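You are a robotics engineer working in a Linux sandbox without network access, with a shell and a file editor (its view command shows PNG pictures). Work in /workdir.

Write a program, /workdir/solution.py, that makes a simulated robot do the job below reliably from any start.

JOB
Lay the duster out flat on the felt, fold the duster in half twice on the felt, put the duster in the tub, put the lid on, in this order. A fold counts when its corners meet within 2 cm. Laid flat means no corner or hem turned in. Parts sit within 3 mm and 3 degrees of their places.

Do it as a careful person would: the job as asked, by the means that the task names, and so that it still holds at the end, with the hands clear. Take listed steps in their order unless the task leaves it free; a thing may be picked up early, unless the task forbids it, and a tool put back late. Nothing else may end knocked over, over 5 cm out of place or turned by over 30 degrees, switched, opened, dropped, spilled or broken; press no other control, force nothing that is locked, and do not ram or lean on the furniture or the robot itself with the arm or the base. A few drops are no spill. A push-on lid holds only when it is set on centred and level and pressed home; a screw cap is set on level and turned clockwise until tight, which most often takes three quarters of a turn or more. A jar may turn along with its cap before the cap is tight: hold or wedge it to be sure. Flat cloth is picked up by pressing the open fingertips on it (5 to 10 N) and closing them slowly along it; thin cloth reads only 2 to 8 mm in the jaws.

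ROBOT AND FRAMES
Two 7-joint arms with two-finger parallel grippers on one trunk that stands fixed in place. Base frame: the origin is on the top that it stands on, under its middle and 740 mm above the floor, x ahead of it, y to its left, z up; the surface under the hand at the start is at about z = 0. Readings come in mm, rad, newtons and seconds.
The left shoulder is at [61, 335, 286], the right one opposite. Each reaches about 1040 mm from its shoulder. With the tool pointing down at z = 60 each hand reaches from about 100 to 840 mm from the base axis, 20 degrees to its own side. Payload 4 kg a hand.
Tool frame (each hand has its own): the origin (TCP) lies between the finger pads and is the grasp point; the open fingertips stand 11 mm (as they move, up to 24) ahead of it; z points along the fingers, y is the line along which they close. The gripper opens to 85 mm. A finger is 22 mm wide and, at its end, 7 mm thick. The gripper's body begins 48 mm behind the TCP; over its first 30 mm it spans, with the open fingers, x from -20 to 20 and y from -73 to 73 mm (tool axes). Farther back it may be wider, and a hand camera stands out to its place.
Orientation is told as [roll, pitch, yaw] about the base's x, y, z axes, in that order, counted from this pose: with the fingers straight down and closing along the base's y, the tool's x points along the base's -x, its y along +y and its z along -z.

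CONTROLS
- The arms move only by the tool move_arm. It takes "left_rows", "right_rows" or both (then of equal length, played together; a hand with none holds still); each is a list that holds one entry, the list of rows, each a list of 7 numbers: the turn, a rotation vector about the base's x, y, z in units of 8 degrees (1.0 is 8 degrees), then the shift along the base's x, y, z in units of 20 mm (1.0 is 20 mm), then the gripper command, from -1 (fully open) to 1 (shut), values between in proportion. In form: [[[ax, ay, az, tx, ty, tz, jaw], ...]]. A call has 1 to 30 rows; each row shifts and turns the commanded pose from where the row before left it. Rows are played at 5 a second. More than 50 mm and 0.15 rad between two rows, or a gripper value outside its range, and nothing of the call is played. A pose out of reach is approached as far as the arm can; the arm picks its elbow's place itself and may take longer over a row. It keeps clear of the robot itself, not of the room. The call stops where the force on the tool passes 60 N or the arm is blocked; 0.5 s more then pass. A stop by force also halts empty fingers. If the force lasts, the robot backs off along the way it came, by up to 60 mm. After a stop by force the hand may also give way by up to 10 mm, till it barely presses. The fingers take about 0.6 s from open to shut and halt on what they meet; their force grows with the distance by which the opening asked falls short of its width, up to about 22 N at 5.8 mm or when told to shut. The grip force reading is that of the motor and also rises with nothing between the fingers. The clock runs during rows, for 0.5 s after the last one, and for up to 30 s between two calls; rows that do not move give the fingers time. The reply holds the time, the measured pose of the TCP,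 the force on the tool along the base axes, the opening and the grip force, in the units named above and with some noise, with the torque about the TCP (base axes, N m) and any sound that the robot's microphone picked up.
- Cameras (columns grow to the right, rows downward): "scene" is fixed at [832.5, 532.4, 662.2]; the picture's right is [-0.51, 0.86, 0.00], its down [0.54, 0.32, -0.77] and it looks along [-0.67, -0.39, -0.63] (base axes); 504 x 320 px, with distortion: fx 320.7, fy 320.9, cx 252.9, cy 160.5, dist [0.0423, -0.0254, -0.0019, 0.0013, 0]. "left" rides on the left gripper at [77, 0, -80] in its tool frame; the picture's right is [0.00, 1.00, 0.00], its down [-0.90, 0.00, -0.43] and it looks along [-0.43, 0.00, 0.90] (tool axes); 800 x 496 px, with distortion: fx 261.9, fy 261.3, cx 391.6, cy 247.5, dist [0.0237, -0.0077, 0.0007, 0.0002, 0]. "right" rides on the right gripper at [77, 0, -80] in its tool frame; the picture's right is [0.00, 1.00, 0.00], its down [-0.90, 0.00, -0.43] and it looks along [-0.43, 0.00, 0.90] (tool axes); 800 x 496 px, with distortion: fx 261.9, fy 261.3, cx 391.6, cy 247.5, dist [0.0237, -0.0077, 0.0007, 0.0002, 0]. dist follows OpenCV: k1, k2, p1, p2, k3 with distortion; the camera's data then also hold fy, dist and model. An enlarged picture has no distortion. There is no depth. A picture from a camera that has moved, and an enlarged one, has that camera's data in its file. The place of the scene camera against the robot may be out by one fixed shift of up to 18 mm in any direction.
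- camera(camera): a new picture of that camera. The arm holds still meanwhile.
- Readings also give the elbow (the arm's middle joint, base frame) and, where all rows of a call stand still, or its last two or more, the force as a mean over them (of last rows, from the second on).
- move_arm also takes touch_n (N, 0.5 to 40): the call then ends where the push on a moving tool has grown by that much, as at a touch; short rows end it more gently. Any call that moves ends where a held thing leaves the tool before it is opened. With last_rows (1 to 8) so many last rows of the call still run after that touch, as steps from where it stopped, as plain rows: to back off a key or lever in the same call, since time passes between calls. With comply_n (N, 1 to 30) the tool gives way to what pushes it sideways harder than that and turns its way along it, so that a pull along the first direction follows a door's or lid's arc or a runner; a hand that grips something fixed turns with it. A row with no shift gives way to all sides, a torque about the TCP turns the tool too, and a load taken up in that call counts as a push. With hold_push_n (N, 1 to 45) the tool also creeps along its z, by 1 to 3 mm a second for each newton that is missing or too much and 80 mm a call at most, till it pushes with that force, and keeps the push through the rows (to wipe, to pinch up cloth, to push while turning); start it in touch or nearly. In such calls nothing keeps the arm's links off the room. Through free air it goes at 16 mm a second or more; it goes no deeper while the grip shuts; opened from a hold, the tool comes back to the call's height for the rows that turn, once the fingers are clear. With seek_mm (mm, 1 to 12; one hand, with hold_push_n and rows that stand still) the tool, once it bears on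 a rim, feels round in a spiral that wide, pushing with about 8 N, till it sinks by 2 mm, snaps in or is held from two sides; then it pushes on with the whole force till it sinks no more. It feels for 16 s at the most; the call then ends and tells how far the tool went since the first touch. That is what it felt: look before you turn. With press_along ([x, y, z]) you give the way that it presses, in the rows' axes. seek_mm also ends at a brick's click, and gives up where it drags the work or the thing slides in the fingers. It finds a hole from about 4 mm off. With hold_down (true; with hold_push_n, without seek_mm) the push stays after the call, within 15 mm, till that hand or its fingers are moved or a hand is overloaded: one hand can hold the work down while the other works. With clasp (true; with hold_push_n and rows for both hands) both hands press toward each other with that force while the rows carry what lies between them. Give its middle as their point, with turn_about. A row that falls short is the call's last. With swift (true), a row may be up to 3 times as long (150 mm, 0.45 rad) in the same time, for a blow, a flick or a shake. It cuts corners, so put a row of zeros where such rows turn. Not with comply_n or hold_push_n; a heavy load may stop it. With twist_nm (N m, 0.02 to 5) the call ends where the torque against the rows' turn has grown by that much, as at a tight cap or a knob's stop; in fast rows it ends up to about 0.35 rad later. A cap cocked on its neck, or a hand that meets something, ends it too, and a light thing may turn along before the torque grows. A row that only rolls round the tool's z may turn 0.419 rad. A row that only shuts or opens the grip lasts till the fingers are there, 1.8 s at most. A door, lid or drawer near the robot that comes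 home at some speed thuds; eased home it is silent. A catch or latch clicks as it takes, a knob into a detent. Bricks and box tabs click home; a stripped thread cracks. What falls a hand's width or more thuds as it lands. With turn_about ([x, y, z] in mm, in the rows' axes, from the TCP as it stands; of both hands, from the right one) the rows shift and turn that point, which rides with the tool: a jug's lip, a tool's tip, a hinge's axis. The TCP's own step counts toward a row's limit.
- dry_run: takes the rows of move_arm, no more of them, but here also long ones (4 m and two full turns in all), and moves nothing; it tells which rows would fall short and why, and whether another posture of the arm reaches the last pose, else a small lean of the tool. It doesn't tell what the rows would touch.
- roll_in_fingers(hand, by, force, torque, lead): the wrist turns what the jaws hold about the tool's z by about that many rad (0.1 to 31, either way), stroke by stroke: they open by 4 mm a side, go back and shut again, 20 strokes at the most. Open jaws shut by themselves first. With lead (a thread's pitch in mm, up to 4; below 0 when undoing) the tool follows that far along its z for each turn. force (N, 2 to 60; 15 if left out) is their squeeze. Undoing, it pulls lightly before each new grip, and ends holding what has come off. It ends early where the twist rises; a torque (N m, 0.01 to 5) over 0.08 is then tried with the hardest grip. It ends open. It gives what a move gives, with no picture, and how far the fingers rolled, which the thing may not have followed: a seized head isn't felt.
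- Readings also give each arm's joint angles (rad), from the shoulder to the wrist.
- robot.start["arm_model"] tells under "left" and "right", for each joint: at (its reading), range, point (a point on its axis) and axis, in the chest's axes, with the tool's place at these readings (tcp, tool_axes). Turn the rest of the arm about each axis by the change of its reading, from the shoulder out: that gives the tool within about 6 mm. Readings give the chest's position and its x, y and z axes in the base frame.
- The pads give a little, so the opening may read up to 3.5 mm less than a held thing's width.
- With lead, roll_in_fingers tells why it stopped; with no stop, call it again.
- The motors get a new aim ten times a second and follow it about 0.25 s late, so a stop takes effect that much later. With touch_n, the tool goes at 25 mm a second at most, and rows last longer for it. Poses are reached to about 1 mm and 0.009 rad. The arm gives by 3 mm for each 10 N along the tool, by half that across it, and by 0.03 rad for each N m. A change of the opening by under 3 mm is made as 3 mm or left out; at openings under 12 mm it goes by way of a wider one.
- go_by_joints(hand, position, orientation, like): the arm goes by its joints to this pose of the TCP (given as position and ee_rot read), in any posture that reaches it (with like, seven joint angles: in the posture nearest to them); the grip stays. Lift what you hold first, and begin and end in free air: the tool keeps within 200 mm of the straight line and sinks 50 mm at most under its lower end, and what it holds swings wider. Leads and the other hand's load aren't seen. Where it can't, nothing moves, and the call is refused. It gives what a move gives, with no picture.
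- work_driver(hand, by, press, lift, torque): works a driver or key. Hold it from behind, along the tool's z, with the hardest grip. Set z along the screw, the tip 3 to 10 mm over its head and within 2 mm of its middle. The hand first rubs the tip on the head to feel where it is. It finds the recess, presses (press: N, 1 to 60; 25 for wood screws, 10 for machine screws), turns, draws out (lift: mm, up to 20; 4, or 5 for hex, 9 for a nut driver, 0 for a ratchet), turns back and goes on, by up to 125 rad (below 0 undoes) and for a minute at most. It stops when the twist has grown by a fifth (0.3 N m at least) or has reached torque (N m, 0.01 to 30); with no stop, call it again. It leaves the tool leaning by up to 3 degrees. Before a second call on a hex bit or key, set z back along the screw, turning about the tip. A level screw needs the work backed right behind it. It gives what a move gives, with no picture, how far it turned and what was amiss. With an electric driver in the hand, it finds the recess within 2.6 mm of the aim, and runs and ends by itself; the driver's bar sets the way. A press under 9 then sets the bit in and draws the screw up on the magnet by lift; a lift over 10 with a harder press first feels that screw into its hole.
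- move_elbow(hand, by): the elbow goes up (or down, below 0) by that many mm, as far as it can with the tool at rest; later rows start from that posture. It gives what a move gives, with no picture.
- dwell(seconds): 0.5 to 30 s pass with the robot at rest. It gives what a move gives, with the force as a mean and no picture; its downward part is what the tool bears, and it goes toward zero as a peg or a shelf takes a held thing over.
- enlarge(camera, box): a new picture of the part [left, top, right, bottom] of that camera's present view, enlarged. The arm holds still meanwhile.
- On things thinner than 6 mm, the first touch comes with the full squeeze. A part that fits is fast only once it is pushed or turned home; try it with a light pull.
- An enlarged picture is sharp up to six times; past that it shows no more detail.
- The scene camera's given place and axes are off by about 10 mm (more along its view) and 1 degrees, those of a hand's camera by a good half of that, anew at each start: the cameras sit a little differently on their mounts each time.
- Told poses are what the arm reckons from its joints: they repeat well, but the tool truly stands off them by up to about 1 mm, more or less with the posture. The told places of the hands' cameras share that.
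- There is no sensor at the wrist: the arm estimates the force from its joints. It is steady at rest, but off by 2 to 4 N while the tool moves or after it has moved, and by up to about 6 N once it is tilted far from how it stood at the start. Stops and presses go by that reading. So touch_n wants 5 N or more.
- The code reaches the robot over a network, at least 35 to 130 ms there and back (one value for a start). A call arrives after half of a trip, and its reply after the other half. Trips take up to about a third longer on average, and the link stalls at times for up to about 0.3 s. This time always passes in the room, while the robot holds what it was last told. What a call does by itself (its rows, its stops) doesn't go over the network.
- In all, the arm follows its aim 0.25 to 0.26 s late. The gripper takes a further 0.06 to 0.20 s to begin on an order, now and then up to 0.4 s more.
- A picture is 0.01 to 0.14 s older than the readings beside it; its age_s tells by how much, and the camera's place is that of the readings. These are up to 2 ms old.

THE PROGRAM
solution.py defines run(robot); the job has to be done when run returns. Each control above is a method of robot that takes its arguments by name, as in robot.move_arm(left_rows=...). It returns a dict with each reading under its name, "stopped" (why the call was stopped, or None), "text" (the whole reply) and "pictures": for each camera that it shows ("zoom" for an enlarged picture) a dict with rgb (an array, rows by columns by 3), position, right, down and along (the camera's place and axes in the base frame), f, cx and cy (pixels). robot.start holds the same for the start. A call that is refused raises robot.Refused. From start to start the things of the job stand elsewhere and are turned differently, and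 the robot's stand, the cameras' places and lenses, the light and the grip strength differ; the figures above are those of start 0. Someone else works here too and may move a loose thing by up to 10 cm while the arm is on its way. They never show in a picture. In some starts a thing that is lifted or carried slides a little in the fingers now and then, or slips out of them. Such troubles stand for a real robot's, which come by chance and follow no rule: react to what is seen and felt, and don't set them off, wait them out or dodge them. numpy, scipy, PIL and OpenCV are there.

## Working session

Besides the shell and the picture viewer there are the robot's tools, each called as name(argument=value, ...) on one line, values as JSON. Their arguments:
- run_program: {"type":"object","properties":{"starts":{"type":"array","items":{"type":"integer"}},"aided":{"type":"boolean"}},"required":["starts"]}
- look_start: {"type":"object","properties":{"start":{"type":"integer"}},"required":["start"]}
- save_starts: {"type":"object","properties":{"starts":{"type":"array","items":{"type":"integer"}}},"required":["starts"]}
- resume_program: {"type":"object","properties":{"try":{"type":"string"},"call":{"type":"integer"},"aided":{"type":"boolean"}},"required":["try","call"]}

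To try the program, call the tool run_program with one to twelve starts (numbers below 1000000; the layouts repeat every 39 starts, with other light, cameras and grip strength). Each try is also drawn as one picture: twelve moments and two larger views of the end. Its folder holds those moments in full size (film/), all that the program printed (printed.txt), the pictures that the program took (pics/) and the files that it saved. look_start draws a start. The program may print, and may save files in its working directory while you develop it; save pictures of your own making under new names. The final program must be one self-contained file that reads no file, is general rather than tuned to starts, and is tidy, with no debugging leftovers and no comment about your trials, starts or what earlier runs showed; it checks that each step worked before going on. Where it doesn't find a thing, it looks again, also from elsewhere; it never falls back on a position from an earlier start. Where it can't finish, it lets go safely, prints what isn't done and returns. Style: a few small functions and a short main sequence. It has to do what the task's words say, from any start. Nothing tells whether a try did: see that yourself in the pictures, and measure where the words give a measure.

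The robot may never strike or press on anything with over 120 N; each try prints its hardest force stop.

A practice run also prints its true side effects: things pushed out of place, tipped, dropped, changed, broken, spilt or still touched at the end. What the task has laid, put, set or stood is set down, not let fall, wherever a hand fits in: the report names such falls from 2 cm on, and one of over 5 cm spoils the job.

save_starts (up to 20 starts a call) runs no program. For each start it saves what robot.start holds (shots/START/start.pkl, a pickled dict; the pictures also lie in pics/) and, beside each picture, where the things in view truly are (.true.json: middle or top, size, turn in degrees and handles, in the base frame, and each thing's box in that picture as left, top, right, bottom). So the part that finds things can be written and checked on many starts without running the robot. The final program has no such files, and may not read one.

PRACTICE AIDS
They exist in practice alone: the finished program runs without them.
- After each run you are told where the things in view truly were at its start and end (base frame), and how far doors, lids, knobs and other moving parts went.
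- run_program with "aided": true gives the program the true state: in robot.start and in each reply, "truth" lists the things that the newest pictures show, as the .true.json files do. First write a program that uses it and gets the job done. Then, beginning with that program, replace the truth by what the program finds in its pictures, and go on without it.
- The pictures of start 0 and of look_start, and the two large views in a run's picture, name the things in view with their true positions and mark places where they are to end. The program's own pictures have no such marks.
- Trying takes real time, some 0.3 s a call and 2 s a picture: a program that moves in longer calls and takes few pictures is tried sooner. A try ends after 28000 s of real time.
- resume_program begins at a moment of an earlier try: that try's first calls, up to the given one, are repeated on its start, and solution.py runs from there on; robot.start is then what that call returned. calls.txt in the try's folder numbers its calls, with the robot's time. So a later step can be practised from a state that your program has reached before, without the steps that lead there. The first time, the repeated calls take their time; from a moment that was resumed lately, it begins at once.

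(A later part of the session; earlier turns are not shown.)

```bash
cd /workdir; cat dev/crs.py; sed -n 60,190p src/z_dev.py; grep -h "CREASE\|crease" runs/147*/printed.txt | head -70
```

```text
import sys,re,glob
rows=[];miss=[]
for d in sorted(sum([glob.glob(f'/workdir/runs/{r}_start*') for r in sys.argv[1:]],[])):
    L=open(d+'/log.txt').read().split('\n'); last=None; pin=''
    for l in L:
        if 'pinched n' in l: pin=l.split(' ',6)[-1]
        m=re.search(r"crease (\w+) n(\d+) w(\d+) s(\S+) \[\('(.)', ([\d.]+), \(([\d.]+)\)\), \('.', ([\d.]+), \(([\d.]+)\)\)\] (\[.*\]) -> (\[.*\])",l)
        if m:
            last=m
            if m[1]=='MISS': miss.append((int(m[3]),m[4],float(m[6]),d[-12:],pin))
        p=re.search(r'packet (\d) \S+ SPREAD (\d+) (.*)',l)
        if p and last: rows.append((int(last[3]),int(p[2]),f'{d[-12:]} n{last[2]} w{last[3]} s{last[4]} {last[5]} hem {last[6]} fold {last[8]} l{last[7]}/{last[9]} {last[10]} {last[11]} => ok{p[1]} {p[2]} {p[3]}'.replace(', ',','))); last=None
for r in sorted(rows): print(r[2])
for w in sorted({m[0] for m in miss}): print(w,sorted(m[2] for m in miss if m[0]==w))
    try: test(spy,b) if 'test' in globals() else _run(spy)
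    except Exception as e:
        log('EXC',repr(e),[(f.name,f.lineno) for f in traceback.extract_tb(e.__traceback__)][1:],out=True)
    log('end t',spy.t,'calls',spy.n,[round(area(r['ring'])/297**2,2) for r in REC],out=True)

def wrap(name,show):
    f=globals()[name]
    def g(*a,**k):
        t=time.time(); r=f(*a,**k); log(' ',name,show(r,*a),f'{time.time()-t:.0f}s'); return r
    globals()[name]=g
wrap('best_fold',lambda r,*a:fmts(r[0])+' -> '+fmts(fold_path(*r)[-1]))
wrap('lid_plan',lambda r,*a:r[0]+fmt(r[1])+f' turn {r[2]:.2f}')
wrap('fold_spots',lambda r,*a:f'{len(r)} best {r[0][0]:.1f}' if r else 'none')
def corners4(b):
    d=b.robot.truth.get('duster')
    if d: C=np.array(d['own_corners']); return [round(np.linalg.norm(C[i]-C[j])) for i,j in ((0,1),(1,2),(2,3),(3,0),(0,2),(1,3))]
_if=is_folded
def is_folded(b,ring,way,lim):
    width=297 if lim is DOUBLED else 148.5; r=_if(b,ring,way,lim); quad=facing(ring,way); local=(ring-quad[:2].mean())/(1j*unit(quad[1]-quad[0]))
    REC[-1].setdefault('checks',[]).append((way,width,r)); save()
    log(f'  folded? {width:.0f} {int(r)} n{b.robot.n} len {local.real.max():.0f} wid {np.ptp(local.imag):.0f} area {area(ring)/HALF**2:.3f} way {np.degrees(np.angle(way)):.0f}',corners4(b),relq(b,ring.mean(),way),out=abs(area(ring)/HALF/width-1)<0.4); return r
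_sd=set_down
def set_down(b): log('HITCH',b.robot.n,sys.exc_info()[1],out=True); _sd(b)

wrap('locate',lambda r,v,k,at,*a:f'{k.name} {k.top:.0f} {sq(r)} off {abs(r.at-at) if r else -1:.1f}')
wrap('sized_up',lambda r,*a:f'{sq(r[0])} top {r[1]:.1f}')
wrap('lid_pose',lambda r,*a:r and f'{sq(r[0])} top {r[1]:.1f} slope {r[2]:.3f}')
wrap('press_lid_home',lambda r,b,h,*a:f'{r} {fmt(b.arms.pose(h))} F{b.arms.state[h+"_contact_force"]} n{b.robot.n}')
_ln=lies_neatly
def lies_neatly(b,ring):
    P=grid(b.tub.at,260,1.0,b.tub.axis)[::-1]; REC.append(dict(ring=ring,truth=b.robot.truth.get('duster',{}),img=b.view.read(b.view.rgb,P,2).astype(np.uint8),P0=P[0,0],ax=b.tub.axis,n=b.robot.n,tag='tub')); save()
    r=_ln(b,ring); sd=cv2.minAreaRect(np.float32(np.c_[ring.real,ring.imag]))[1]
    log(f'  neat? {int(r)} n{b.robot.n} {sd[0]:.0f}x{sd[1]:.0f} fill {area(ring)/np.prod(sd):.2f} out {outside(b.tub,ring).max():.0f} rim {outside(b.tub,ring+(complex(*b.view.frame(b.view.mount)[0][:2])-ring)*44/b.view.frame(b.view.mount)[0][2]).max():.1f}',corners4(b),out=True); return r
_hi=Hitch.__init__
def hi(s,m):
    _hi(s,m); log('hitch:',m,[f.name for f in traceback.extract_stack()[-5:-1]],SPY[0].n if SPY else '',*([SPY[0].last['text'].replace('\n',' | ')[:900]] if 'get there' in m else []))
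Hitch.__init__=hi
SPY=[]

LIMIT=800
_sw=stow
def stow(b,ring,*a):
    sp=stowing_plan
    def sp2(*aa):
        r=sp(*aa); log(f'  stow plan {r[0]:.1f}',r[1],r[1] and fmt(r[2]),r[1] and fmt(r[3][7]),r[1] and fmt(r[3][-1]),out=True); return r
    globals()['stowing_plan']=sp2
    try: _sw(b,ring,*a)
    finally: globals()['stowing_plan']=sp
_sm=smooth
def smooth(b,ring): log('  smooth n',b.robot.n); REC[-1]['tag']='smooth'; _sm(b,ring)

_kt=Bench.keep_track
def kt(b,view):
    b.ringview=view; t,l=b.tub,b.lid; _kt(b,view)
    if (t,l)!=(b.tub,b.lid): log('  TRACK tub',round(abs(t.at-b.tub.at)),'lid',round(abs(l.at-b.lid.at)),out=True)
Bench.keep_track=kt

_so=sweep_out
def sweep_out(b,ring,c): log('  sweep n',b.robot.n,round(c.blunt)); REC[-1]['tag']='sweep'; return _so(b,ring,c)
_to=turn_over
def turn_over(b,*a): log('  turn n',b.robot.n); REC[-1]['tag']='turn'; _to(b,*a)
_th=try_hold
def try_hold(b,hands,w):
    A=b.arms; pl=A.play; got=[]
    def play(*a,**k):
        r=pl(*a,**k); got.append([(h[0],A.state[h+'_opening']) for h in hands]); return r
    A.play=play
    try: _th(b,hands,w)
    finally: del A.play; log('  tried',got[:1])
_wo=wipe_off
def wipe_off(b,w):
    A=b.arms; log('  wipe',[(h[0],A.state[h+'_opening'],fmt(A.pose(h))) for h in b.creeps]); _wo(b,w)


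def relq(b,at,way):
    d=b.robot.truth.get('duster')
    if d: Q=(np.array(d['own_corners'])@[1,1j,0]-at)/way; return sorted((round(q.imag),round(q.real)) for q in Q)
_cs=corner_seen
def corner_seen(b,h,near,inw,reach):
    r=_cs(b,h,near,inw,reach); d=b.robot.truth.get('duster'); t=''
    if d: C=np.array(d['own_corners']); Z=C@[1,1j,0]; k=np.argsort(abs(Z-r))[:2]; t=[(np.round((Z[i]-r)/-inw),int(C[i,2])) for i in k if abs(Z[i]-r)<30]
    log('  corner',h,h in b.mounts,'n',b.robot.n,'vs plan',np.round((r-near)/-inw),'true-seen',t); return r

ID={}
def tcs(b): d=b.robot.truth.get('duster'); return None if not d else np.array(d['own_corners'])@[1,1j,0]
_lf=lay_far_half
def lay_far_half(b,*a):
    Z=tcs(b)
    if Z is not None: ID['outer']=[int(np.argmin(abs(Z-p.at))) for p in b.arms.poses().values()]
    return _lf(b,*a)
def order(): return sorted(range(4),key=lambda k:((k not in ID['bottom'])*2+((k in ID['outer'])!=(k in ID['bottom']))))
_tr=take_crease
def take_crease(b,poses,ahead,width):
    Z0=tcs(b); at,fo=[p.at for p in poses.values()]; ac=unit(fo-at)
    if Z0 is not None:
        ID['bottom']=[k for k in range(4) if along(Z0[k]-at,ahead)>0]; ID.setdefault('outer',[max(ks,key=lambda k:b.robot.truth['duster']['own_corners'][k][2]) for ks in (ID['bottom'],[k for k in range(4) if k not in ID['bottom']])])
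    f=lambda Z:None if Z is None else [(round(along(Z[k]-at,ahead)),round(along(Z[k]-at,ac))) for k in order()]
    wo=wipe_off
    def tell(tag):
        b.robot.camera(camera='scene'); log(f'  crease {tag} n{b.robot.n} w{width} s{ID.get("shift")}',[(h[0],b.arms.state[h+'_opening'],round(abs(p.lean),2)) for h,p in poses.items()],f(Z0),'->',f(tcs(b)),out=True)
    globals()['wipe_off']=lambda *a:(tell('MISS'),wo(*a))
    try: held=_tr(b,poses,ahead,width)
    finally: globals()['wipe_off']=wo
    tell('ok'); return held
_fa=fold_again
def fold_again(b,*a):
    ID['shift']=f'{b.hitches}'
    r=_fa(b,*a); ID['creases']=r; return r
def layers(b,ring):
    Z=tcs(b)
    if Z is None or 'creases' not in ID: return ''
    u,v=ID['creases']; D=abs(Z[:,None]-Z[None]).max(); tip=Z.mean()
    return f'SPREAD {D:.0f} '+str([(round(along(tip-Z[k],v)),round(along(tip-Z[k],u))) for k in order()])
_if2=is_folded
def is_folded(b,ring,way,lim):
    r=_if2(b,ring,way,lim)
    if lim is FOURFOLD:
        log('  packet',int(r),f's{ID.get("shift")}',layers(b,ring),out=True)
        p=b.robot.start['pictures']['scene'] if 'scene' in b.robot.start.get('pictures',{}) else b.robot.camera(camera='scene')['pictures']['scene']
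        d=xyz(ring.mean(),5)-p['position']; q=d@p['along']; u=p['cx']+p['f']*(d@p['right'])/q; v=p['cy']+p['f']*(d@p['down'])/q; h=max(42,p['f']*115/q)
        try: cv2.imwrite(f'x{b.robot.n:04d}_packet.png',np.asarray(b.robot.enlarge(camera='scene',box=[int(max(0,u-h)),int(max(0,v-h*.64)),int(min(504,u+h)),int(min(320,v+h*.64))])['pictures']['zoom']['rgb'])[...,::-1])
        except b.robot.Refused: pass
        if b.robot.t<FORCE and ID.get('stowed') : return False
    return r
_ln2=lies_neatly
def lies_neatly(b,ring):
    r=_ln2(b,ring); ID['stowed']=True; Z=tcs(b)
    if Z is not None: log(f'  tubbed {int(r)} SPREAD {abs(Z[:,None]-Z[None]).max():.0f}',out=True)
    return r and b.robot.t>FORCE
FORCE=0
LIMIT=1750; PATIENCE=1480
[738]   crease MISS n166 w40 s0F11 [('r', 2.0, (0.0)), ('l', 2.0, (0.22))] [(151, -3), (152, -4), (-135, -12), (-140, 2)] -> [(152, 1), (154, 1), (-122, 10), (-110, 8)]
[901]   crease MISS n197 w40 s1F11 [('r', 2.4, (0.0)), ('l', 2.0, (0.22))] [(150, 0), (146, -1), (-144, -7), (-141, -13)] -> [(147, -1), (146, -1), (-113, 0), (-108, -4)]
[1061]   crease ok n225 w40 s2F7 [('r', 2.8, (0.0)), ('l', 3.2, (0.22))] [(148, 0), (147, -1), (-143, -9), (-140, -13)] -> [(148, 2), (147, 2), (-114, -3), (-110, -6)]
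[1401]   crease ok n305 w46 s0F11 [('l', 2.9, (0.0)), ('r', 2.5, (0.1))] [(148, -9), (151, -1), (-141, -10), (-137, -18)] -> [(154, -1), (158, 3), (-98, -12), (-95, -18)]
[3969]   crease MISS n843 w46 s0F11 [('l', 2.5, (0.0)), ('r', 2.9, (0.1))] [(141, 0), (150, 7), (-137, -16), (-136, -17)] -> [(143, 1), (152, 2), (-95, -19), (-91, -20)]
[4086]   crease MISS n874 w40 s1F11 [('l', 2.2, (0.0)), ('r', 3.2, (0.1))] [(144, 3), (156, 8), (-138, -12), (-143, -9)] -> [(141, -1), (153, 2), (-126, 7), (-112, -5)]
[4202]   crease ok n901 w40 s2F11 [('l', 2.9, (0.0)), ('r', 3.6, (0.1))] [(145, 5), (150, 8), (-146, -5), (-142, -12)] -> [(140, 2), (146, 0), (-115, -2), (-110, -9)]
[1737]   crease MISS n310 w40 s0F7 [('r', 2.3, (0.0)), ('l', 2.3, (0.34))] [(145, 29), (151, 0), (-140, -22), (-136, -28)] -> [(159, 30), (163, 17), (-113, -11), (-95, -31)]
[3000]   crease ok n545 w46 s0F11 [('l', 3.6, (0.0)), ('r', 3.6, (0.22))] [(142, 24), (155, 3), (-136, -20), (-142, -7)] -> [(143, 26), (157, 6), (-96, -18), (-98, -10)]
[1394]   crease ok n259 w46 s0F11 [('l', 3.1, (0.0)), ('r', 3.1, (0.22))] [(141, 7), (155, -5), (-133, -13), (-140, -18)] -> [(143, 12), (163, -1), (-94, -9), (-97, -13)]
[2316]   crease MISS n427 w46 s0F7 [('l', 2.4, (0.0)), ('r', 3.1, (0.22))] [(143, 4), (151, -6), (-132, -17), (-139, -20)] -> [(149, 10), (160, 2), (-88, -16), (-93, -19)]
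[2468]   crease MISS n457 w40 s1F7 [('l', 2.1, (0.0)), ('r', 2.8, (0.22))] [(145, 3), (157, -4), (-134, -12), (-141, -15)] -> [(145, 2), (157, -5), (-121, 7), (-111, -7)]
[2585]   crease MISS n485 w46 s2F11 [('l', 2.1, (0.0)), ('r', 2.4, (0.22))] [(145, 7), (151, -1), (-144, -6), (-144, -18)] -> [(147, 4), (151, -4), (-109, -8), (-107, -18)]
[2701]   crease MISS n514 w46 s3F7 [('l', 2.4, (0.0)), ('r', 3.1, (0.22))] [(142, 9), (145, -4), (-144, -13), (-143, -21)] -> [(146, 12), (149, -1), (-110, -8), (-109, -17)]
[2810]   crease MISS n542 w40 s4F11 [('l', 2.4, (0.0)), ('r', 3.8, (0.22))] [(142, 8), (153, 2), (-140, -12), (-145, -17)] -> [(144, 10), (154, 4), (-111, -11), (-112, -16)]
[2914]   crease MISS n571 w46 s5F11 [('l', 2.1, (0.0)), ('r', 2.4, (0.22))] [(145, 5), (154, 21), (-136, -1), (-143, -11)] -> [(150, 9), (159, 25), (-101, 1), (-107, -18)]
[736]   crease ok n147 w40 s0F11 [('r', 5.2, (0.0)), ('l', 1.5, (0.22))] [(149, -9), (146, -5), (-138, -17), (-133, -14)] -> [(152, 4), (149, 5), (-111, 5), (-105, 5)]
[1706]   crease ok n294 w46 s0F7 [('r', 4.0, (0.0)), ('l', 1.2, (0.22))] [(149, -7), (146, -8), (-140, -4), (-139, -15)] -> [(151, -3), (149, -7), (-106, 4), (-98, -5)]
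[2372]   crease MISS n422 w40 s0F7 [('r', 2.0, (0.0)), ('l', 2.8, (0.22))] [(139, -2), (143, -3), (-138, -11), (-142, -18)] -> [(140, 3), (144, -1), (-116, -5), (-112, -13)]
[2505]   crease ok n451 w46 s1F11 [('r', 2.8, (0.0)), ('l', 2.8, (0.22))] [(147, 1), (148, 4), (-144, -2), (-139, -11)] -> [(147, 2), (148, 4), (-113, -2), (-107, -11)]
[534]   crease ok n132 w46 s0F11 [('r', 3.6, (0.0)), ('l', 2.8, (0.22))] [(145, 1), (149, 1), (-141, -3), (-142, -14)] -> [(159, 16), (165, 12), (-96, -10), (-95, -18)]
[1607]   crease MISS n326 w46 s0F11 [('r', 2.4, (0.0)), ('l', 4.8, (0.22))] [(146, -5), (149, 6), (-135, -3), (-127, 2)] -> [(153, 5), (157, 12), (-100, 4), (-95, 13)]
[1767]   crease MISS n356 w40 s1F7 [('r', 2.0, (0.0)), ('l', 2.8, (0.22))] [(144, -10), (156, 1), (-137, -8), (-133, -2)] -> [(142, -9), (156, 3), (-107, -4), (-87, -4)]
[552]   crease MISS n139 w40 s0F7 [('l', 2.0, (0.0)), ('r', 2.4, (0.22))] [(159, 27), (146, -3), (-143, -8), (-131, -20)] -> [(161, 25), (152, -2), (-126, 14), (-97, -10)]
[732]   crease MISS n173 w46 s1F7 [('l', 2.0, (0.0)), ('r', 2.4, (0.22))] [(158, 10), (149, -3), (-147, -4), (-132, -21)] -> [(156, 11), (146, 0), (-130, 19), (-93, -13)]
[1523]   crease ok n312 w46 s0F11 [('l', 3.5, (0.0)), ('r', 3.5, (0.22))] [(145, 6), (153, 10), (-137, -9), (-137, -11)] -> [(140, 0), (151, 5), (-112, 2), (-109, -17)]
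[4267]   crease MISS n929 w46 s0F11 [('l', 2.4, (0.0)), ('r', 4.0, (0.22))] [(144, 10), (144, -7), (-138, -16), (-135, -15)] -> [(153, 20), (146, 1), (-110, -2), (-110, 2)]
[4384]   crease MISS n962 w46 s1F7 [('l', 2.4, (0.0)), ('r', 3.3, (0.22))] [(150, 15), (150, 2), (-141, -9), (-140, -1)] -> [(149, 18), (149, 5), (-97, -16), (-93, -12)]
[4478]   crease MISS n993 w46 s2F11 [('l', 2.4, (0.0)), ('r', 3.3, (0.22))] [(146, 9), (154, 4), (-141, -9), (-146, -2)] -> [(141, 6), (148, 1), (-109, -2), (-108, 1)]
[4497] EXC SystemError('time limit') [('run', 1662), ('fold_and_stow', 1513), ('fold_again', 1834), ('fold_again', 1377), ('take_crease', 1827), ('take_crease', 1359), ('straighten', 1019), ('hover', 826), ('go', 576), ('travel', 548), ('can_follow', 408), ('g', 1684)]
[1835]   crease MISS n326 w40 s0F7 [('r', 2.4, (0.0)), ('l', 3.5, (0.22))] [(149, -6), (152, -5), (-137, -20), (-140, -11)] -> [(149, -6), (154, -4), (-128, 3), (-112, -3)]
[1981]   crease MISS n357 w40 s1F11 [('r', 2.1, (0.0)), ('l', 3.1, (0.22))] [(151, 1), (147, -2), (-146, -16), (-140, -14)] -> [(146, 0), (143, -2), (-114, -15), (-108, -14)]
[2100]   crease MISS n388 w40 s2F7 [('r', 2.1, (0.0)), ('l', 2.4, (0.22))] [(150, 2), (149, -2), (-145, -16), (-142, -15)] -> [(150, 1), (150, 0), (-111, -19), (-106, -18)]
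[2209]   crease ok n417 w46 s3F7 [('r', 2.8, (0.0)), ('l', 3.1, (0.22))] [(148, -1), (150, -1), (-143, -18), (-142, -16)] -> [(149, 2), (152, 1), (-110, -9), (-109, -7)]
[3517]   crease ok n769 w40 s0F7 [('l', 3.6, (0.0)), ('r', 2.9, (0.34))] [(150, -5), (148, 0), (-143, -16), (-139, -17)] -> [(149, -9), (148, -4), (-115, -12), (-110, -11)]
[2065]   crease ok n422 w40 s0F11 [('l', 2.6, (0.0)), ('r', 3.2, (0.34))] [(154, 24), (149, -5), (-138, -18), (-134, -17)] -> [(145, 15), (145, -12), (-115, -15), (-100, -22)]
[1037]   crease ok n234 w46 s0F11 [('r', 4.5, (0.0)), ('l', 2.8, (0.46))] [(152, 24), (146, -4), (-141, -16), (-136, -22)] -> [(152, 15), (146, -6), (-109, -14), (-95, -18)]
[4460]   crease MISS n975 w46 s0F11 [('l', 2.1, (0.0)), ('r', 2.4, (0.22))] [(147, 12), (152, -6), (-139, -17), (-133, -19)] -> [(149, 11), (149, -10), (-110, -5), (-108, -4)]
```

```bash
cd /workdir; sed -n 60,209p src/c_motion.py; sed -n 200,450p src/e_cloth.py
```

```text
    bend = np.arccos((elbow - wrist) @ turn[:, 2] / np.linalg.norm(elbow - wrist))
    excess = [(span - 700) / 10, (320 - span) / 15, (bend - 1.85) / 0.06, (-UPPER_ARM * np.cos(rise) - 40) / 25,
              (abs(pose.yaw - np.angle(out) + np.pi) - 2.2) / 0.2, (abs(np.angle(out)) - 2.4) / 0.2]
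    links = np.vstack([np.linspace(wrist, elbow, 6)[1:], np.linspace(elbow, shoulder, 7)[1:-1]])
    hand_part = np.c_[tip + HAND_BALLS[:, :3] @ turn.T, HAND_BALLS[:, 3]]
    return np.vstack([hand_part, np.c_[links, np.full(len(links), 46)]]), excess


def gap(a, b):
    return (np.linalg.norm(a[:, None, :3] - b[None, :, :3], axis=2) - a[:, None, 3] - b[None, :, 3]).min()


def crowding(poses):
    """The cost of the two arms being near each other or crossed."""
    if len(poses) < 2:
        return 0
    balls = [arm_balls(hand, pose)[0] for hand, pose in poses.items()]
    for arm in balls:
        arm[len(HAND_BALLS):, 3] += 20
    ways = {hand: pose.at - SHOULDER[hand] for hand, pose in poses.items()}
    crossed = all(along(SHOULDER[OTHER[hand]] - SHOULDER[hand], 1j * way) * along(poses[OTHER[hand]].at - SHOULDER[hand], 1j * way) < 0
                  for hand, way in ways.items())
    return max(0, (25 - gap(*balls)) / 7) ** 2 + 8 * crossed


class Arms:
    """Moves the hands along paths: lists of {hand: Pose}."""

    def __init__(self, robot):
        self.robot, self.state = robot, robot.start
        self.jaws = {hand: OPEN for hand in HANDS}

    def pose(self, hand):
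        turn = Rotation.from_euler('xyz', self.state[hand + '_ee_rot'])
        down = turn.apply([0, 0, -1])
        x, y, z = self.state[hand + '_position'] + TCP_TO_TIP * down
        lean = complex(*down[:2]) / np.sinc(np.arccos(np.clip(-down[2], -1, 1)) / np.pi)
        yaw = (tilt(lean).inv() * turn).as_rotvec()[2]
        near = bearing(hand, complex(x, y)) - np.pi + JOINT_7_SENSE[hand] * self.state[hand + '_joint angles'][6]
        return Pose(complex(x, y), z, near + np.angle(np.exp(1j * (yaw - near))), lean)

    def poses(self, hands=HANDS):
        return {hand: self.pose(hand) for hand in hands}

    def holds(self, hand):
        return self.jaws[hand] == 0 and self.state[hand + '_opening'] > 0.5

    def rows(self, path, step, turn):
        now, rows = self.poses({hand for stop in path for hand in stop}), {}
        for stop in path:
            goals = {**now, **stop}
            count = max(max(distance(a, b) / step, (abs(b.yaw - a.yaw) + abs(b.lean - a.lean)) / turn)
                        for a, b in zip(now.values(), goals.values()))
            for hand in now:
                poses = [between(now[hand], goals[hand], share) for share in np.linspace(0, 1, int(count) + 2)]
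                places = np.array([xyz(*backed_off(pose, TCP_TO_TIP)[:2]) for pose in poses])
                turns = [(attitude(b) * attitude(a).inv()).as_rotvec(degrees=True) for a, b in zip(poses, poses[1:])]
                rows.setdefault(hand, []).extend(
                    np.r_[t / 8, shift / 20, 1 - 2 * self.jaws[hand] / OPEN].tolist() for t, shift in zip(turns, np.diff(places, axis=0)))
            now = goals
        return rows

    def can_follow(self, path, later=False):
        """Whether no row of the path would fall short; of a path for later, the way to its start is not judged."""
        for coarse in (1, 2, 4, 8):
            rows, approach = (self.rows(stops, 120 * coarse, 0.5 * coarse) for stops in (path, path[:1]))
            if max(map(len, rows.values())) <= 30:
                break
        try:
            reply = self.robot.dry_run(**{hand + '_rows': [some] for hand, some in rows.items()})
        except self.robot.Refused:
            return False
        short = [int(row) for key in reply if 'fall short' in key for row in re.findall(r'\d+', reply[key].split('(')[0])]
        return max(short, default=0) < (max(map(len, approach.values())) if later else 1)

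    def play(self, rows, **options):
        """Plays the rows; tells why they were stopped, if they were."""
        for first in range(0, max(map(len, rows.values())), 30):
            try:
                self.state = self.robot.move_arm(**{hand + '_rows': [some[first:first + 30]] for hand, some in rows.items()}, **options)
            except self.robot.Refused as refusal:
                return f'refused: {refusal}'
            if self.state['stopped']:
                return self.state['stopped']

    def follow(self, path, step=40):
        """Follows the path to its end; cloth that only settles in the fingers does not end it."""
        holders = [hand for hand in HANDS if self.holds(hand)]
        stopped = self.play(self.rows(path, step, 0.14))
        if not all(map(self.holds, holders)):
            raise Hitch('the duster slipped out of the fingers')
        if stopped and holders and 'left the tool' in stopped:
            hand = holders[0]
            now, stops = self.pose(hand), [stop[hand] for stop in path if hand in stop]
            detours = [distance(a, now) + distance(now, b) - distance(a, b) for a, b in zip(stops, stops[1:])] + [10]
            return self.follow(path[(np.argmin(detours) + 1) % len(detours):], step)
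        for hand, goal in path[-1].items():
            pose = self.pose(hand)
            if stopped or abs(pose.at - goal.at) > 8 or abs(pose.z - goal.z) > 15 or abs(pose.yaw - goal.yaw) > 0.1:
                raise Hitch(f'the {hand} hand did not get there: {stopped}')

    def feel(self, path, step, force):
        """Follows the path until a hand feels this force; tells whether it did."""
        return bool(self.play(self.rows(path, step, 0.14), touch_n=force))

    def rise(self, hands, by):
        self.play(self.rows([raised(self.poses(hands), by)], 25, 0.14))

    def set_jaws(self, hands, opening):
        self.jaws.update({hand: opening for hand in hands})
        self.play({hand: [[0] * 6 + [1 - 2 * opening / OPEN]] * 2 for hand in hands})

    def rub(self, shifts, opening, force, settle):
        """Slowly sets the jaws while each hand shifts as given; with a force, the fingertips press down meanwhile."""
        change = max(abs(self.jaws[hand] - opening) for hand in shifts)
        rows, count = {}, int(change // 4.5) + 1 if change else 8
        for hand, shift in shifts.items():
            widths = np.r_[[self.jaws[hand]] * settle, np.linspace(self.jaws[hand], opening, count + 1)[1:], [opening] * 2]
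            steps = np.r_[[0] * settle, [shift / count] * count, 0, 0] + 0.12 * (-1) ** np.arange(len(widths))
            rows[hand] = [[0, 0, 0, s.real / 20, s.imag / 20, 0, 1 - 2 * w / OPEN] for s, w in zip(steps + 0j, widths)]
            self.jaws[hand] = opening
        self.play(rows, **{'hold_push_n': force} if force else {})

    def right_elbows(self, hands):
        for hand in hands:
            wrist = backed_off(self.pose(hand), WRIST_TO_TIP).at
            elbow = complex(*self.state[hand + '_elbow'][:2])
            if abs(along(elbow - SHOULDER[hand], 1j * unit(wrist - SHOULDER[hand]))) > 90:
                try:
                    self.state = self.robot.move_elbow(hand=hand, by=150)
                except self.robot.Refused:
                    pass


def air_way(hand, start, goal, height, swing):
    """Up to the height, across and down. Across is straight, or a swing round the shoulder at this share of the reach."""
    a, b = (pose._replace(z=max(pose.z, height)) for pose in (start, goal))
    way = [between(a, b, share) for share in np.linspace(0, 1, 4)]
    if swing:
        arc = np.exp(np.linspace(np.log(a.at - SHOULDER[hand]), np.log(b.at - SHOULDER[hand]), 4)) * [1, swing, swing, 1]
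        way = [pose._replace(at=SHOULDER[hand] + at) for pose, at in zip(way, arc)]
    return way + [goal]


def air_paths(now, goals):
    """Paths through the air, the plainest first: the hands together, then one after the other."""
    for orders in ([None], list(permutations(goals)) * (len(goals) > 1)):
        for swings, height, order in product(product((0, 1, 0.65), repeat=len(goals)), (130, 300), orders):
            legs = {hand: air_way(hand, now[hand], goals[hand], height, swing) for hand, swing in zip(goals, swings)}
            yield [{hand: pose} for hand in order for pose in legs[hand]] if order else [dict(zip(legs, stop)) for stop in zip(*legs.values())]
        if not any(abs(way - other) < 0.3 and abs(middle - near) < 45 for _, near, other in kept):
            kept.append((cost - spots[0][0], middle, way))
    return kept[:16]


# ---------------------------------------------------------------- spreading the duster

CORNER_WIDTH, PEEL_WIDTH, CREASE_WIDTH = 38, 32, 46
GRIP_TURNS = ((0, 0), (2.5, 0.7), (2.5, -0.7))  # (doubt, turn of the fingers from a corner's diagonal)s


def corner_grip(corner, peel, turn=0):
    """At its tip the fingers take all layers of a corner; farther in they peel off the top one."""
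    return Grip(corner.at + corner.inward * (40 if peel else np.clip(29 - corner.blunt, 18, 27)), corner.inward * np.exp(1j * turn))


def plan_lays(bench):
    """Plans how the duster is laid on the felt, from a hem or from one corner, so that two hands reach it afterwards."""
    def two_hands(middle, outwards, size):
        return pinch_stances(bench, [Grip(middle + size * out, -out) for out in outwards])[0][0] / 2

    def onward(middle, way):
        costs = (extra + two_hands(middle, hem * unit(1 + np.array([1j, -1j])), 178) for extra, hem in ((0, -way), (1, 1j * way), (1, -1j * way)))
        tail, over_edge = next(costs), max(0, along(bench.felt.at - middle + 236 * way, bench.wall) - 150) / 50
        return over_edge + (tail if tail < 1.5 else min(tail, *costs))
    bench.middle = bench.felt.at
    bench.hem = Lay(266, 350, 114, felt_spots(bench, DUSTER_SIDE, DUSTER_SIDE, onward))
    bench.middle = middle = bench.hem.spots[0][1]
    kite = np.r_[np.linspace(-250, 200, 12), 100j, -100j]
    drapes = [(clutter(bench, middle + way * kite, 30) / 2 + min(two_hands(middle, (way, -way), 160), 6), middle, way)
              for way in bench.felt.axis * np.exp(2j * np.pi * np.arange(12) / 12)]
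    bench.drape = Lay(380, 440, 165, sorted(drapes, key=cost_of))


def falseness(corner):
    """How little this looks like one of the duster's own corners, lying open."""
    return min(max((corner.angle - np.pi / 2) / 0.25, (np.pi / 2 - corner.angle) / 0.8) + max(0, corner.blunt - 3) / 4, 4)


def spreading_moves(bench, ring, last_held=(), peel=False):
    """(doubt, move)s: two corners for two hands, best those of one hem; else any point of the outline for one hand."""
    corners, width, moves = corners_of(ring), PEEL_WIDTH if peel else CORNER_WIDTH, []
    for a, b in permutations(corners, 2):
        length, ahead = abs(b.at - a.at), -1j * unit(b.at - a.at)
        beyond = along(ring - a.at, ahead)
        if length > 150 + 50 * peel and beyond.max() < 25 - beyond.min():
            lesser, greater = sorted(map(falseness, (a, b)))
            doubt = lesser + greater / 2 + max(0, 285 - length) / 50 + 1.5 * (length > 325) + beyond.max() / 25
            doubt += sum(abs(corner.at - at) < 75 for corner in (a, b) for at in last_held) ** 2 * (len(last_held) - 1) * 0.6
            moves += [(doubt + one + other, Move([corner_grip(a, peel, turn), corner_grip(b, peel, other_turn)], width, ahead, bench.hem))
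                      for (one, turn), (other, other_turn) in product(GRIP_TURNS, repeat=2)]
    for corner in corners:
        doubt = 11 + falseness(corner) - abs(corner.at - ring.mean()) / 150
        moves.append((doubt, Move([corner_grip(corner, peel)], width, -corner.inward, bench.drape)))
    for point, inward in zip(ring[::25], 1j * unit(np.roll(ring, -8) - np.roll(ring, 8))[::25]):
        moves.append((15 + 4 * peel, Move([Grip(point + 24 * inward, inward)], CORNER_WIDTH, -inward, bench.drape)))
    return moves


def stretch(bench, sure):
    """Draws the hands apart until the cloth between them is taut: by a little where it is sure to be a whole hem."""
    arms = bench.arms

    def apart(by):
        return [spanning(arms.poses(), span_of(arms.poses()) + by)]
    arms.follow(apart(np.clip(234 - span_of(arms.poses()), 5, 12) if sure else 4), 3)
    if not sure and arms.feel(apart(max(266 - span_of(arms.poses()), 4)), 2, 3.5):
        arms.follow(apart(-5))


def draw_down(bench, path, width):
    """Lays the hanging duster along the path and lets go."""
    bench.arms.follow(path[:3], 25)
    bench.arms.right_elbows(path[0])
    bench.arms.follow(path[3:], 25)
    bench.last_held = [pose.at for pose in path[-1].values()]
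    wipe_off(bench, width + 6)


def spread(bench, ring, moves):
    """One round of lifting the duster and laying it down again."""
    nearly_flat = area(ring) > 0.89 * DUSTER_SIDE ** 2
    move, poses, path = best_move(bench, moves)
    hover(bench, poses, move.width, path, ring if nearly_flat else None)
    pinch(bench, poses, 7, [grip.inward * (move.width / 2 - 2) for grip in move.grips])
    try_hold(bench, poses, move.width)
    way, path = hang(bench, poses, move.ahead, move.lay)
    if len(poses) == 2:
        stretch(bench, nearly_flat and abs(move.grips[0].at - move.grips[1].at) > 238)
        widened = span_of(bench.arms.poses()) - span_of(path[0])
        path = [spanning(stop, span_of(stop) + widened) for stop in path]
        if widened > 20 or not bench.arms.can_follow(path):
            path = hang(bench, HANDS, way, move.lay)[1]
    draw_down(bench, path, move.width)


def straighten(bench, ends, slack):
    """Presses on both ends of a slack hem, if two hands reach them, and pulls it straight."""
    way = unit(ends[1] - ends[0])
    cost, poses = min((stances(bench, {hand: Pose(at, 0, wound(hand, at, np.angle(way * turn)), 0j) for hand, at, turn in zip(hands, ends, turns)})
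                       for hands, turns in product(permutations(HANDS), product(QUARTERS, repeat=2))), key=cost_of)
    if cost < OUT / 2 and workable(bench, poses, [poses]):
        hover(bench, poses, 0)
        touch_down(bench, poses)
        bench.arms.rub(dict(zip(poses, np.array([-1, 1]) * way * min(7 + slack / 2, 22))), 0, 6, 4)
        bench.arms.rise(HANDS, 60)


def smooth(bench, ring):
    quad = quad_of(ring)
    spots = quad + 26 * unit(ring.mean() - quad)
    for ends, slack in zip(zip(spots, np.roll(spots, -1)), DUSTER_SIDE - abs(np.roll(quad, -1) - quad)):
        if slack > 6:
            straighten(bench, ends, slack)


def tips_of(ring):
    """The four corners of the open duster, each with the place that it would have if it were pointed."""
    quad, tips = quad_of(ring), []
    for index, (before, corner, after) in enumerate(zip(np.roll(quad, 1), quad, np.roll(quad, -1))):
        inward = unit(unit(before - corner) + unit(after - corner))
        depth = along(ring - corner, inward)
        width = np.ptp(along(ring[depth < depth.min() + 8], 1j * inward))
        tips.append(Corner(corner, inward, 2 * np.arctan(width / 16), depth.min(), index))
    return tips


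def turned_in(ring, worn=0):
    """The corners that are not pointed; worn (0 to 1) allows for the creases that handling leaves in the tips."""
    return [tip for tip in tips_of(ring) if tip.blunt > 10 + 2 * worn or tip.angle > 2.19 + 0.15 * worn]


def sweep_out(bench, ring, corner):
    """Pins the cloth behind a corner with one finger, while the other skims outward and opens what lies folded on top.

    Tells whether the duster was dragged along."""
    arms, width = bench.arms, np.clip(2 * corner.blunt + 12, 38, 68)
    cost, poses = pinch_stances(bench, [Grip(corner.at + corner.inward * (width + 6), corner.inward)])[0]
    if cost < OUT:
        (hand, pose), = poses.items()
        poses = {hand: pose._replace(lean=pose.lean - 0.04 * corner.inward)}
        hover(bench, poses, 0)
        touch_down(bench, poses)
        arms.rub({hand: -corner.inward * width / 2}, width, 5, 4)
        arms.rise(poses, 100)
        view = bench.picture(hand)
        if lifted(view, ring):
            shake_off(bench, hand, corner.inward)
        return not still_there(view, ring, 14 if hand in bench.mounts else 24)


def shake_off(bench, hand, inward):
    """Frees a finger that the duster has come up with: it goes back down, draws inward wide open and shakes."""
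    arms = bench.arms
    arms.feel([{hand: arms.pose(hand)._replace(z=8)}], 20, 8)
    arms.rub({hand: 30 * inward}, OPEN, 0, 0)
    arms.rise([hand], 40)
    arms.play(arms.rows([raised(arms.poses([hand]), by) for by in (35, 0) * 3 + (60,)], 45, 0.14))
    raise Hitch('the duster caught on a finger')


def turn_over(bench, ring, corner):
    """Lifts the duster by its sides, away from this corner, and lays it on its face: what was tucked under is on top."""
    moves, lay = [], Lay(212, 296, 63, bench.hem.spots)
    for first in (corner.index + 1, corner.index + 2):
        a, b, c, d = np.roll(quad_of(ring), -first)
        across, ways = unit(b - a), (unit(d - a), unit(c - b))
        grips = [Grip(a + 80 * ways[0] + 18 * across, ways[0]), Grip(b + 80 * ways[1] - 18 * across, ways[1])]
        moves.append((0, Move(grips, CREASE_WIDTH, unit(sum(ways)), lay)))
    move, poses, path = best_move(bench, moves)
    hover(bench, poses, move.width, path, ring)
    pinch(bench, poses, 7)
    try_hold(bench, HANDS, move.width)
    path = hang(bench, HANDS, move.ahead, lay)[1]
    bench.arms.follow(path[:-2] + [raised(path[-1], 9)], 25)
    release_crease(bench)


def release_crease(bench):
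    bench.last_held = [pose.at for pose in bench.arms.poses().values()]
    bench.arms.set_jaws(HANDS, 18)
    bench.arms.rise(HANDS, 70)


def lies_open(bench, ring, share, overhang=25):
    """Whether the duster lies on the felt as a square that covers this share of its full size."""
    quad = quad_of(ring)
    return (area(ring) > share * DUSTER_SIDE ** 2 and outside(bench.felt, ring).max() < overhang
            and abs(quad - np.roll(quad, 1)).min() > (share - 0.01) * DUSTER_SIDE)


def lies_flat(bench, ring, worn):
    """Whether the duster lies fully open on the felt, with four pointed corners and straight hems."""
    return (lies_open(bench, ring, 0.952 - 0.014 * worn, 8 + 4 * worn) and not turned_in(ring, worn)
            and all(stray < 16 for _, _, stray in sides_of(ring, corners_of(ring))))


def sweep_corners(bench, ring, corners):
    """Sweeps these corners open; returns the outline then."""
    for corner in corners:
        dragged = sweep_out(bench, ring, min(tips_of(ring), key=lambda tip: abs(tip.at - corner.at)))
        if dragged or corner is corners[-1]:
            ring = bench.outline()
    return ring


def tidy(bench, ring, worn):
    """Opens the corners of the open duster and straightens its hems, as far as that is needed; returns its outline then."""
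    ring = sweep_corners(bench, ring, turned_in(ring))
    if lies_open(bench, ring, 0.9, 8) and not lies_flat(bench, ring, worn) and all(tip.blunt < 13 for tip in tips_of(ring)):
        smooth(bench, ring)
        ring = bench.outline()
    return ring


def untuck(bench, ring):
    """Turns the duster over, opens the corners at its far end and lays it out from there."""
    def far(at):
        return min(abs(at - held) for held in bench.last_held) > 120
    turn_over(bench, ring, max(tips_of(ring), key=lambda corner: corner.blunt))
    ring = bench.outline()
    ring = sweep_corners(bench, ring, [corner for corner in turned_in(ring) if far(corner.at)])
    spread(bench, ring, [(doubt + 6 * sum(not far(grip.at) for grip in move.grips), move) for doubt, move in spreading_moves(bench, ring)])


def flatten(bench, ring):
    """Lays the duster out, beginning with this outline, until it lies flat; returns its outline then."""
    stubborn = doubled = worn = 0
    while bench.has_time():
        try:
            ring = bench.outline() if ring is None else ring
            doubled = doubled + 1 if 0.36 < area(ring) / DUSTER_SIDE ** 2 < 0.56 else 0
            if lies_open(bench, ring, 0.88) and bench.hitches < 2:
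                ring, worn = tidy(bench, ring, worn), min(worn + 0.25, 1)
                if lies_flat(bench, ring, worn):
                    return ring
                stubborn += 3 if turned_in(ring, 1) else 1
            elif lies_open(bench, ring, 0.83):
                stubborn += 1
            if stubborn > 2 and lies_open(bench, ring, 0.83) and not bench.hitches:
                stubborn = 0
                untuck(bench, ring)
            else:
                crowded = 6 * bench.hitches * (outside(bench.felt, ring.mean()) > 0)
                moves = spreading_moves(bench, ring, bench.last_held, peel=doubled > 1 and bench.hitches < 2)
                spread(bench, ring, [(doubt + crowded * len(move.grips), move) for doubt, move in moves])
            bench.hitches = 0
        except Hitch:
            set_down(bench)
        ring = None
    raise Hitch('the duster does not come to lie flat')
```

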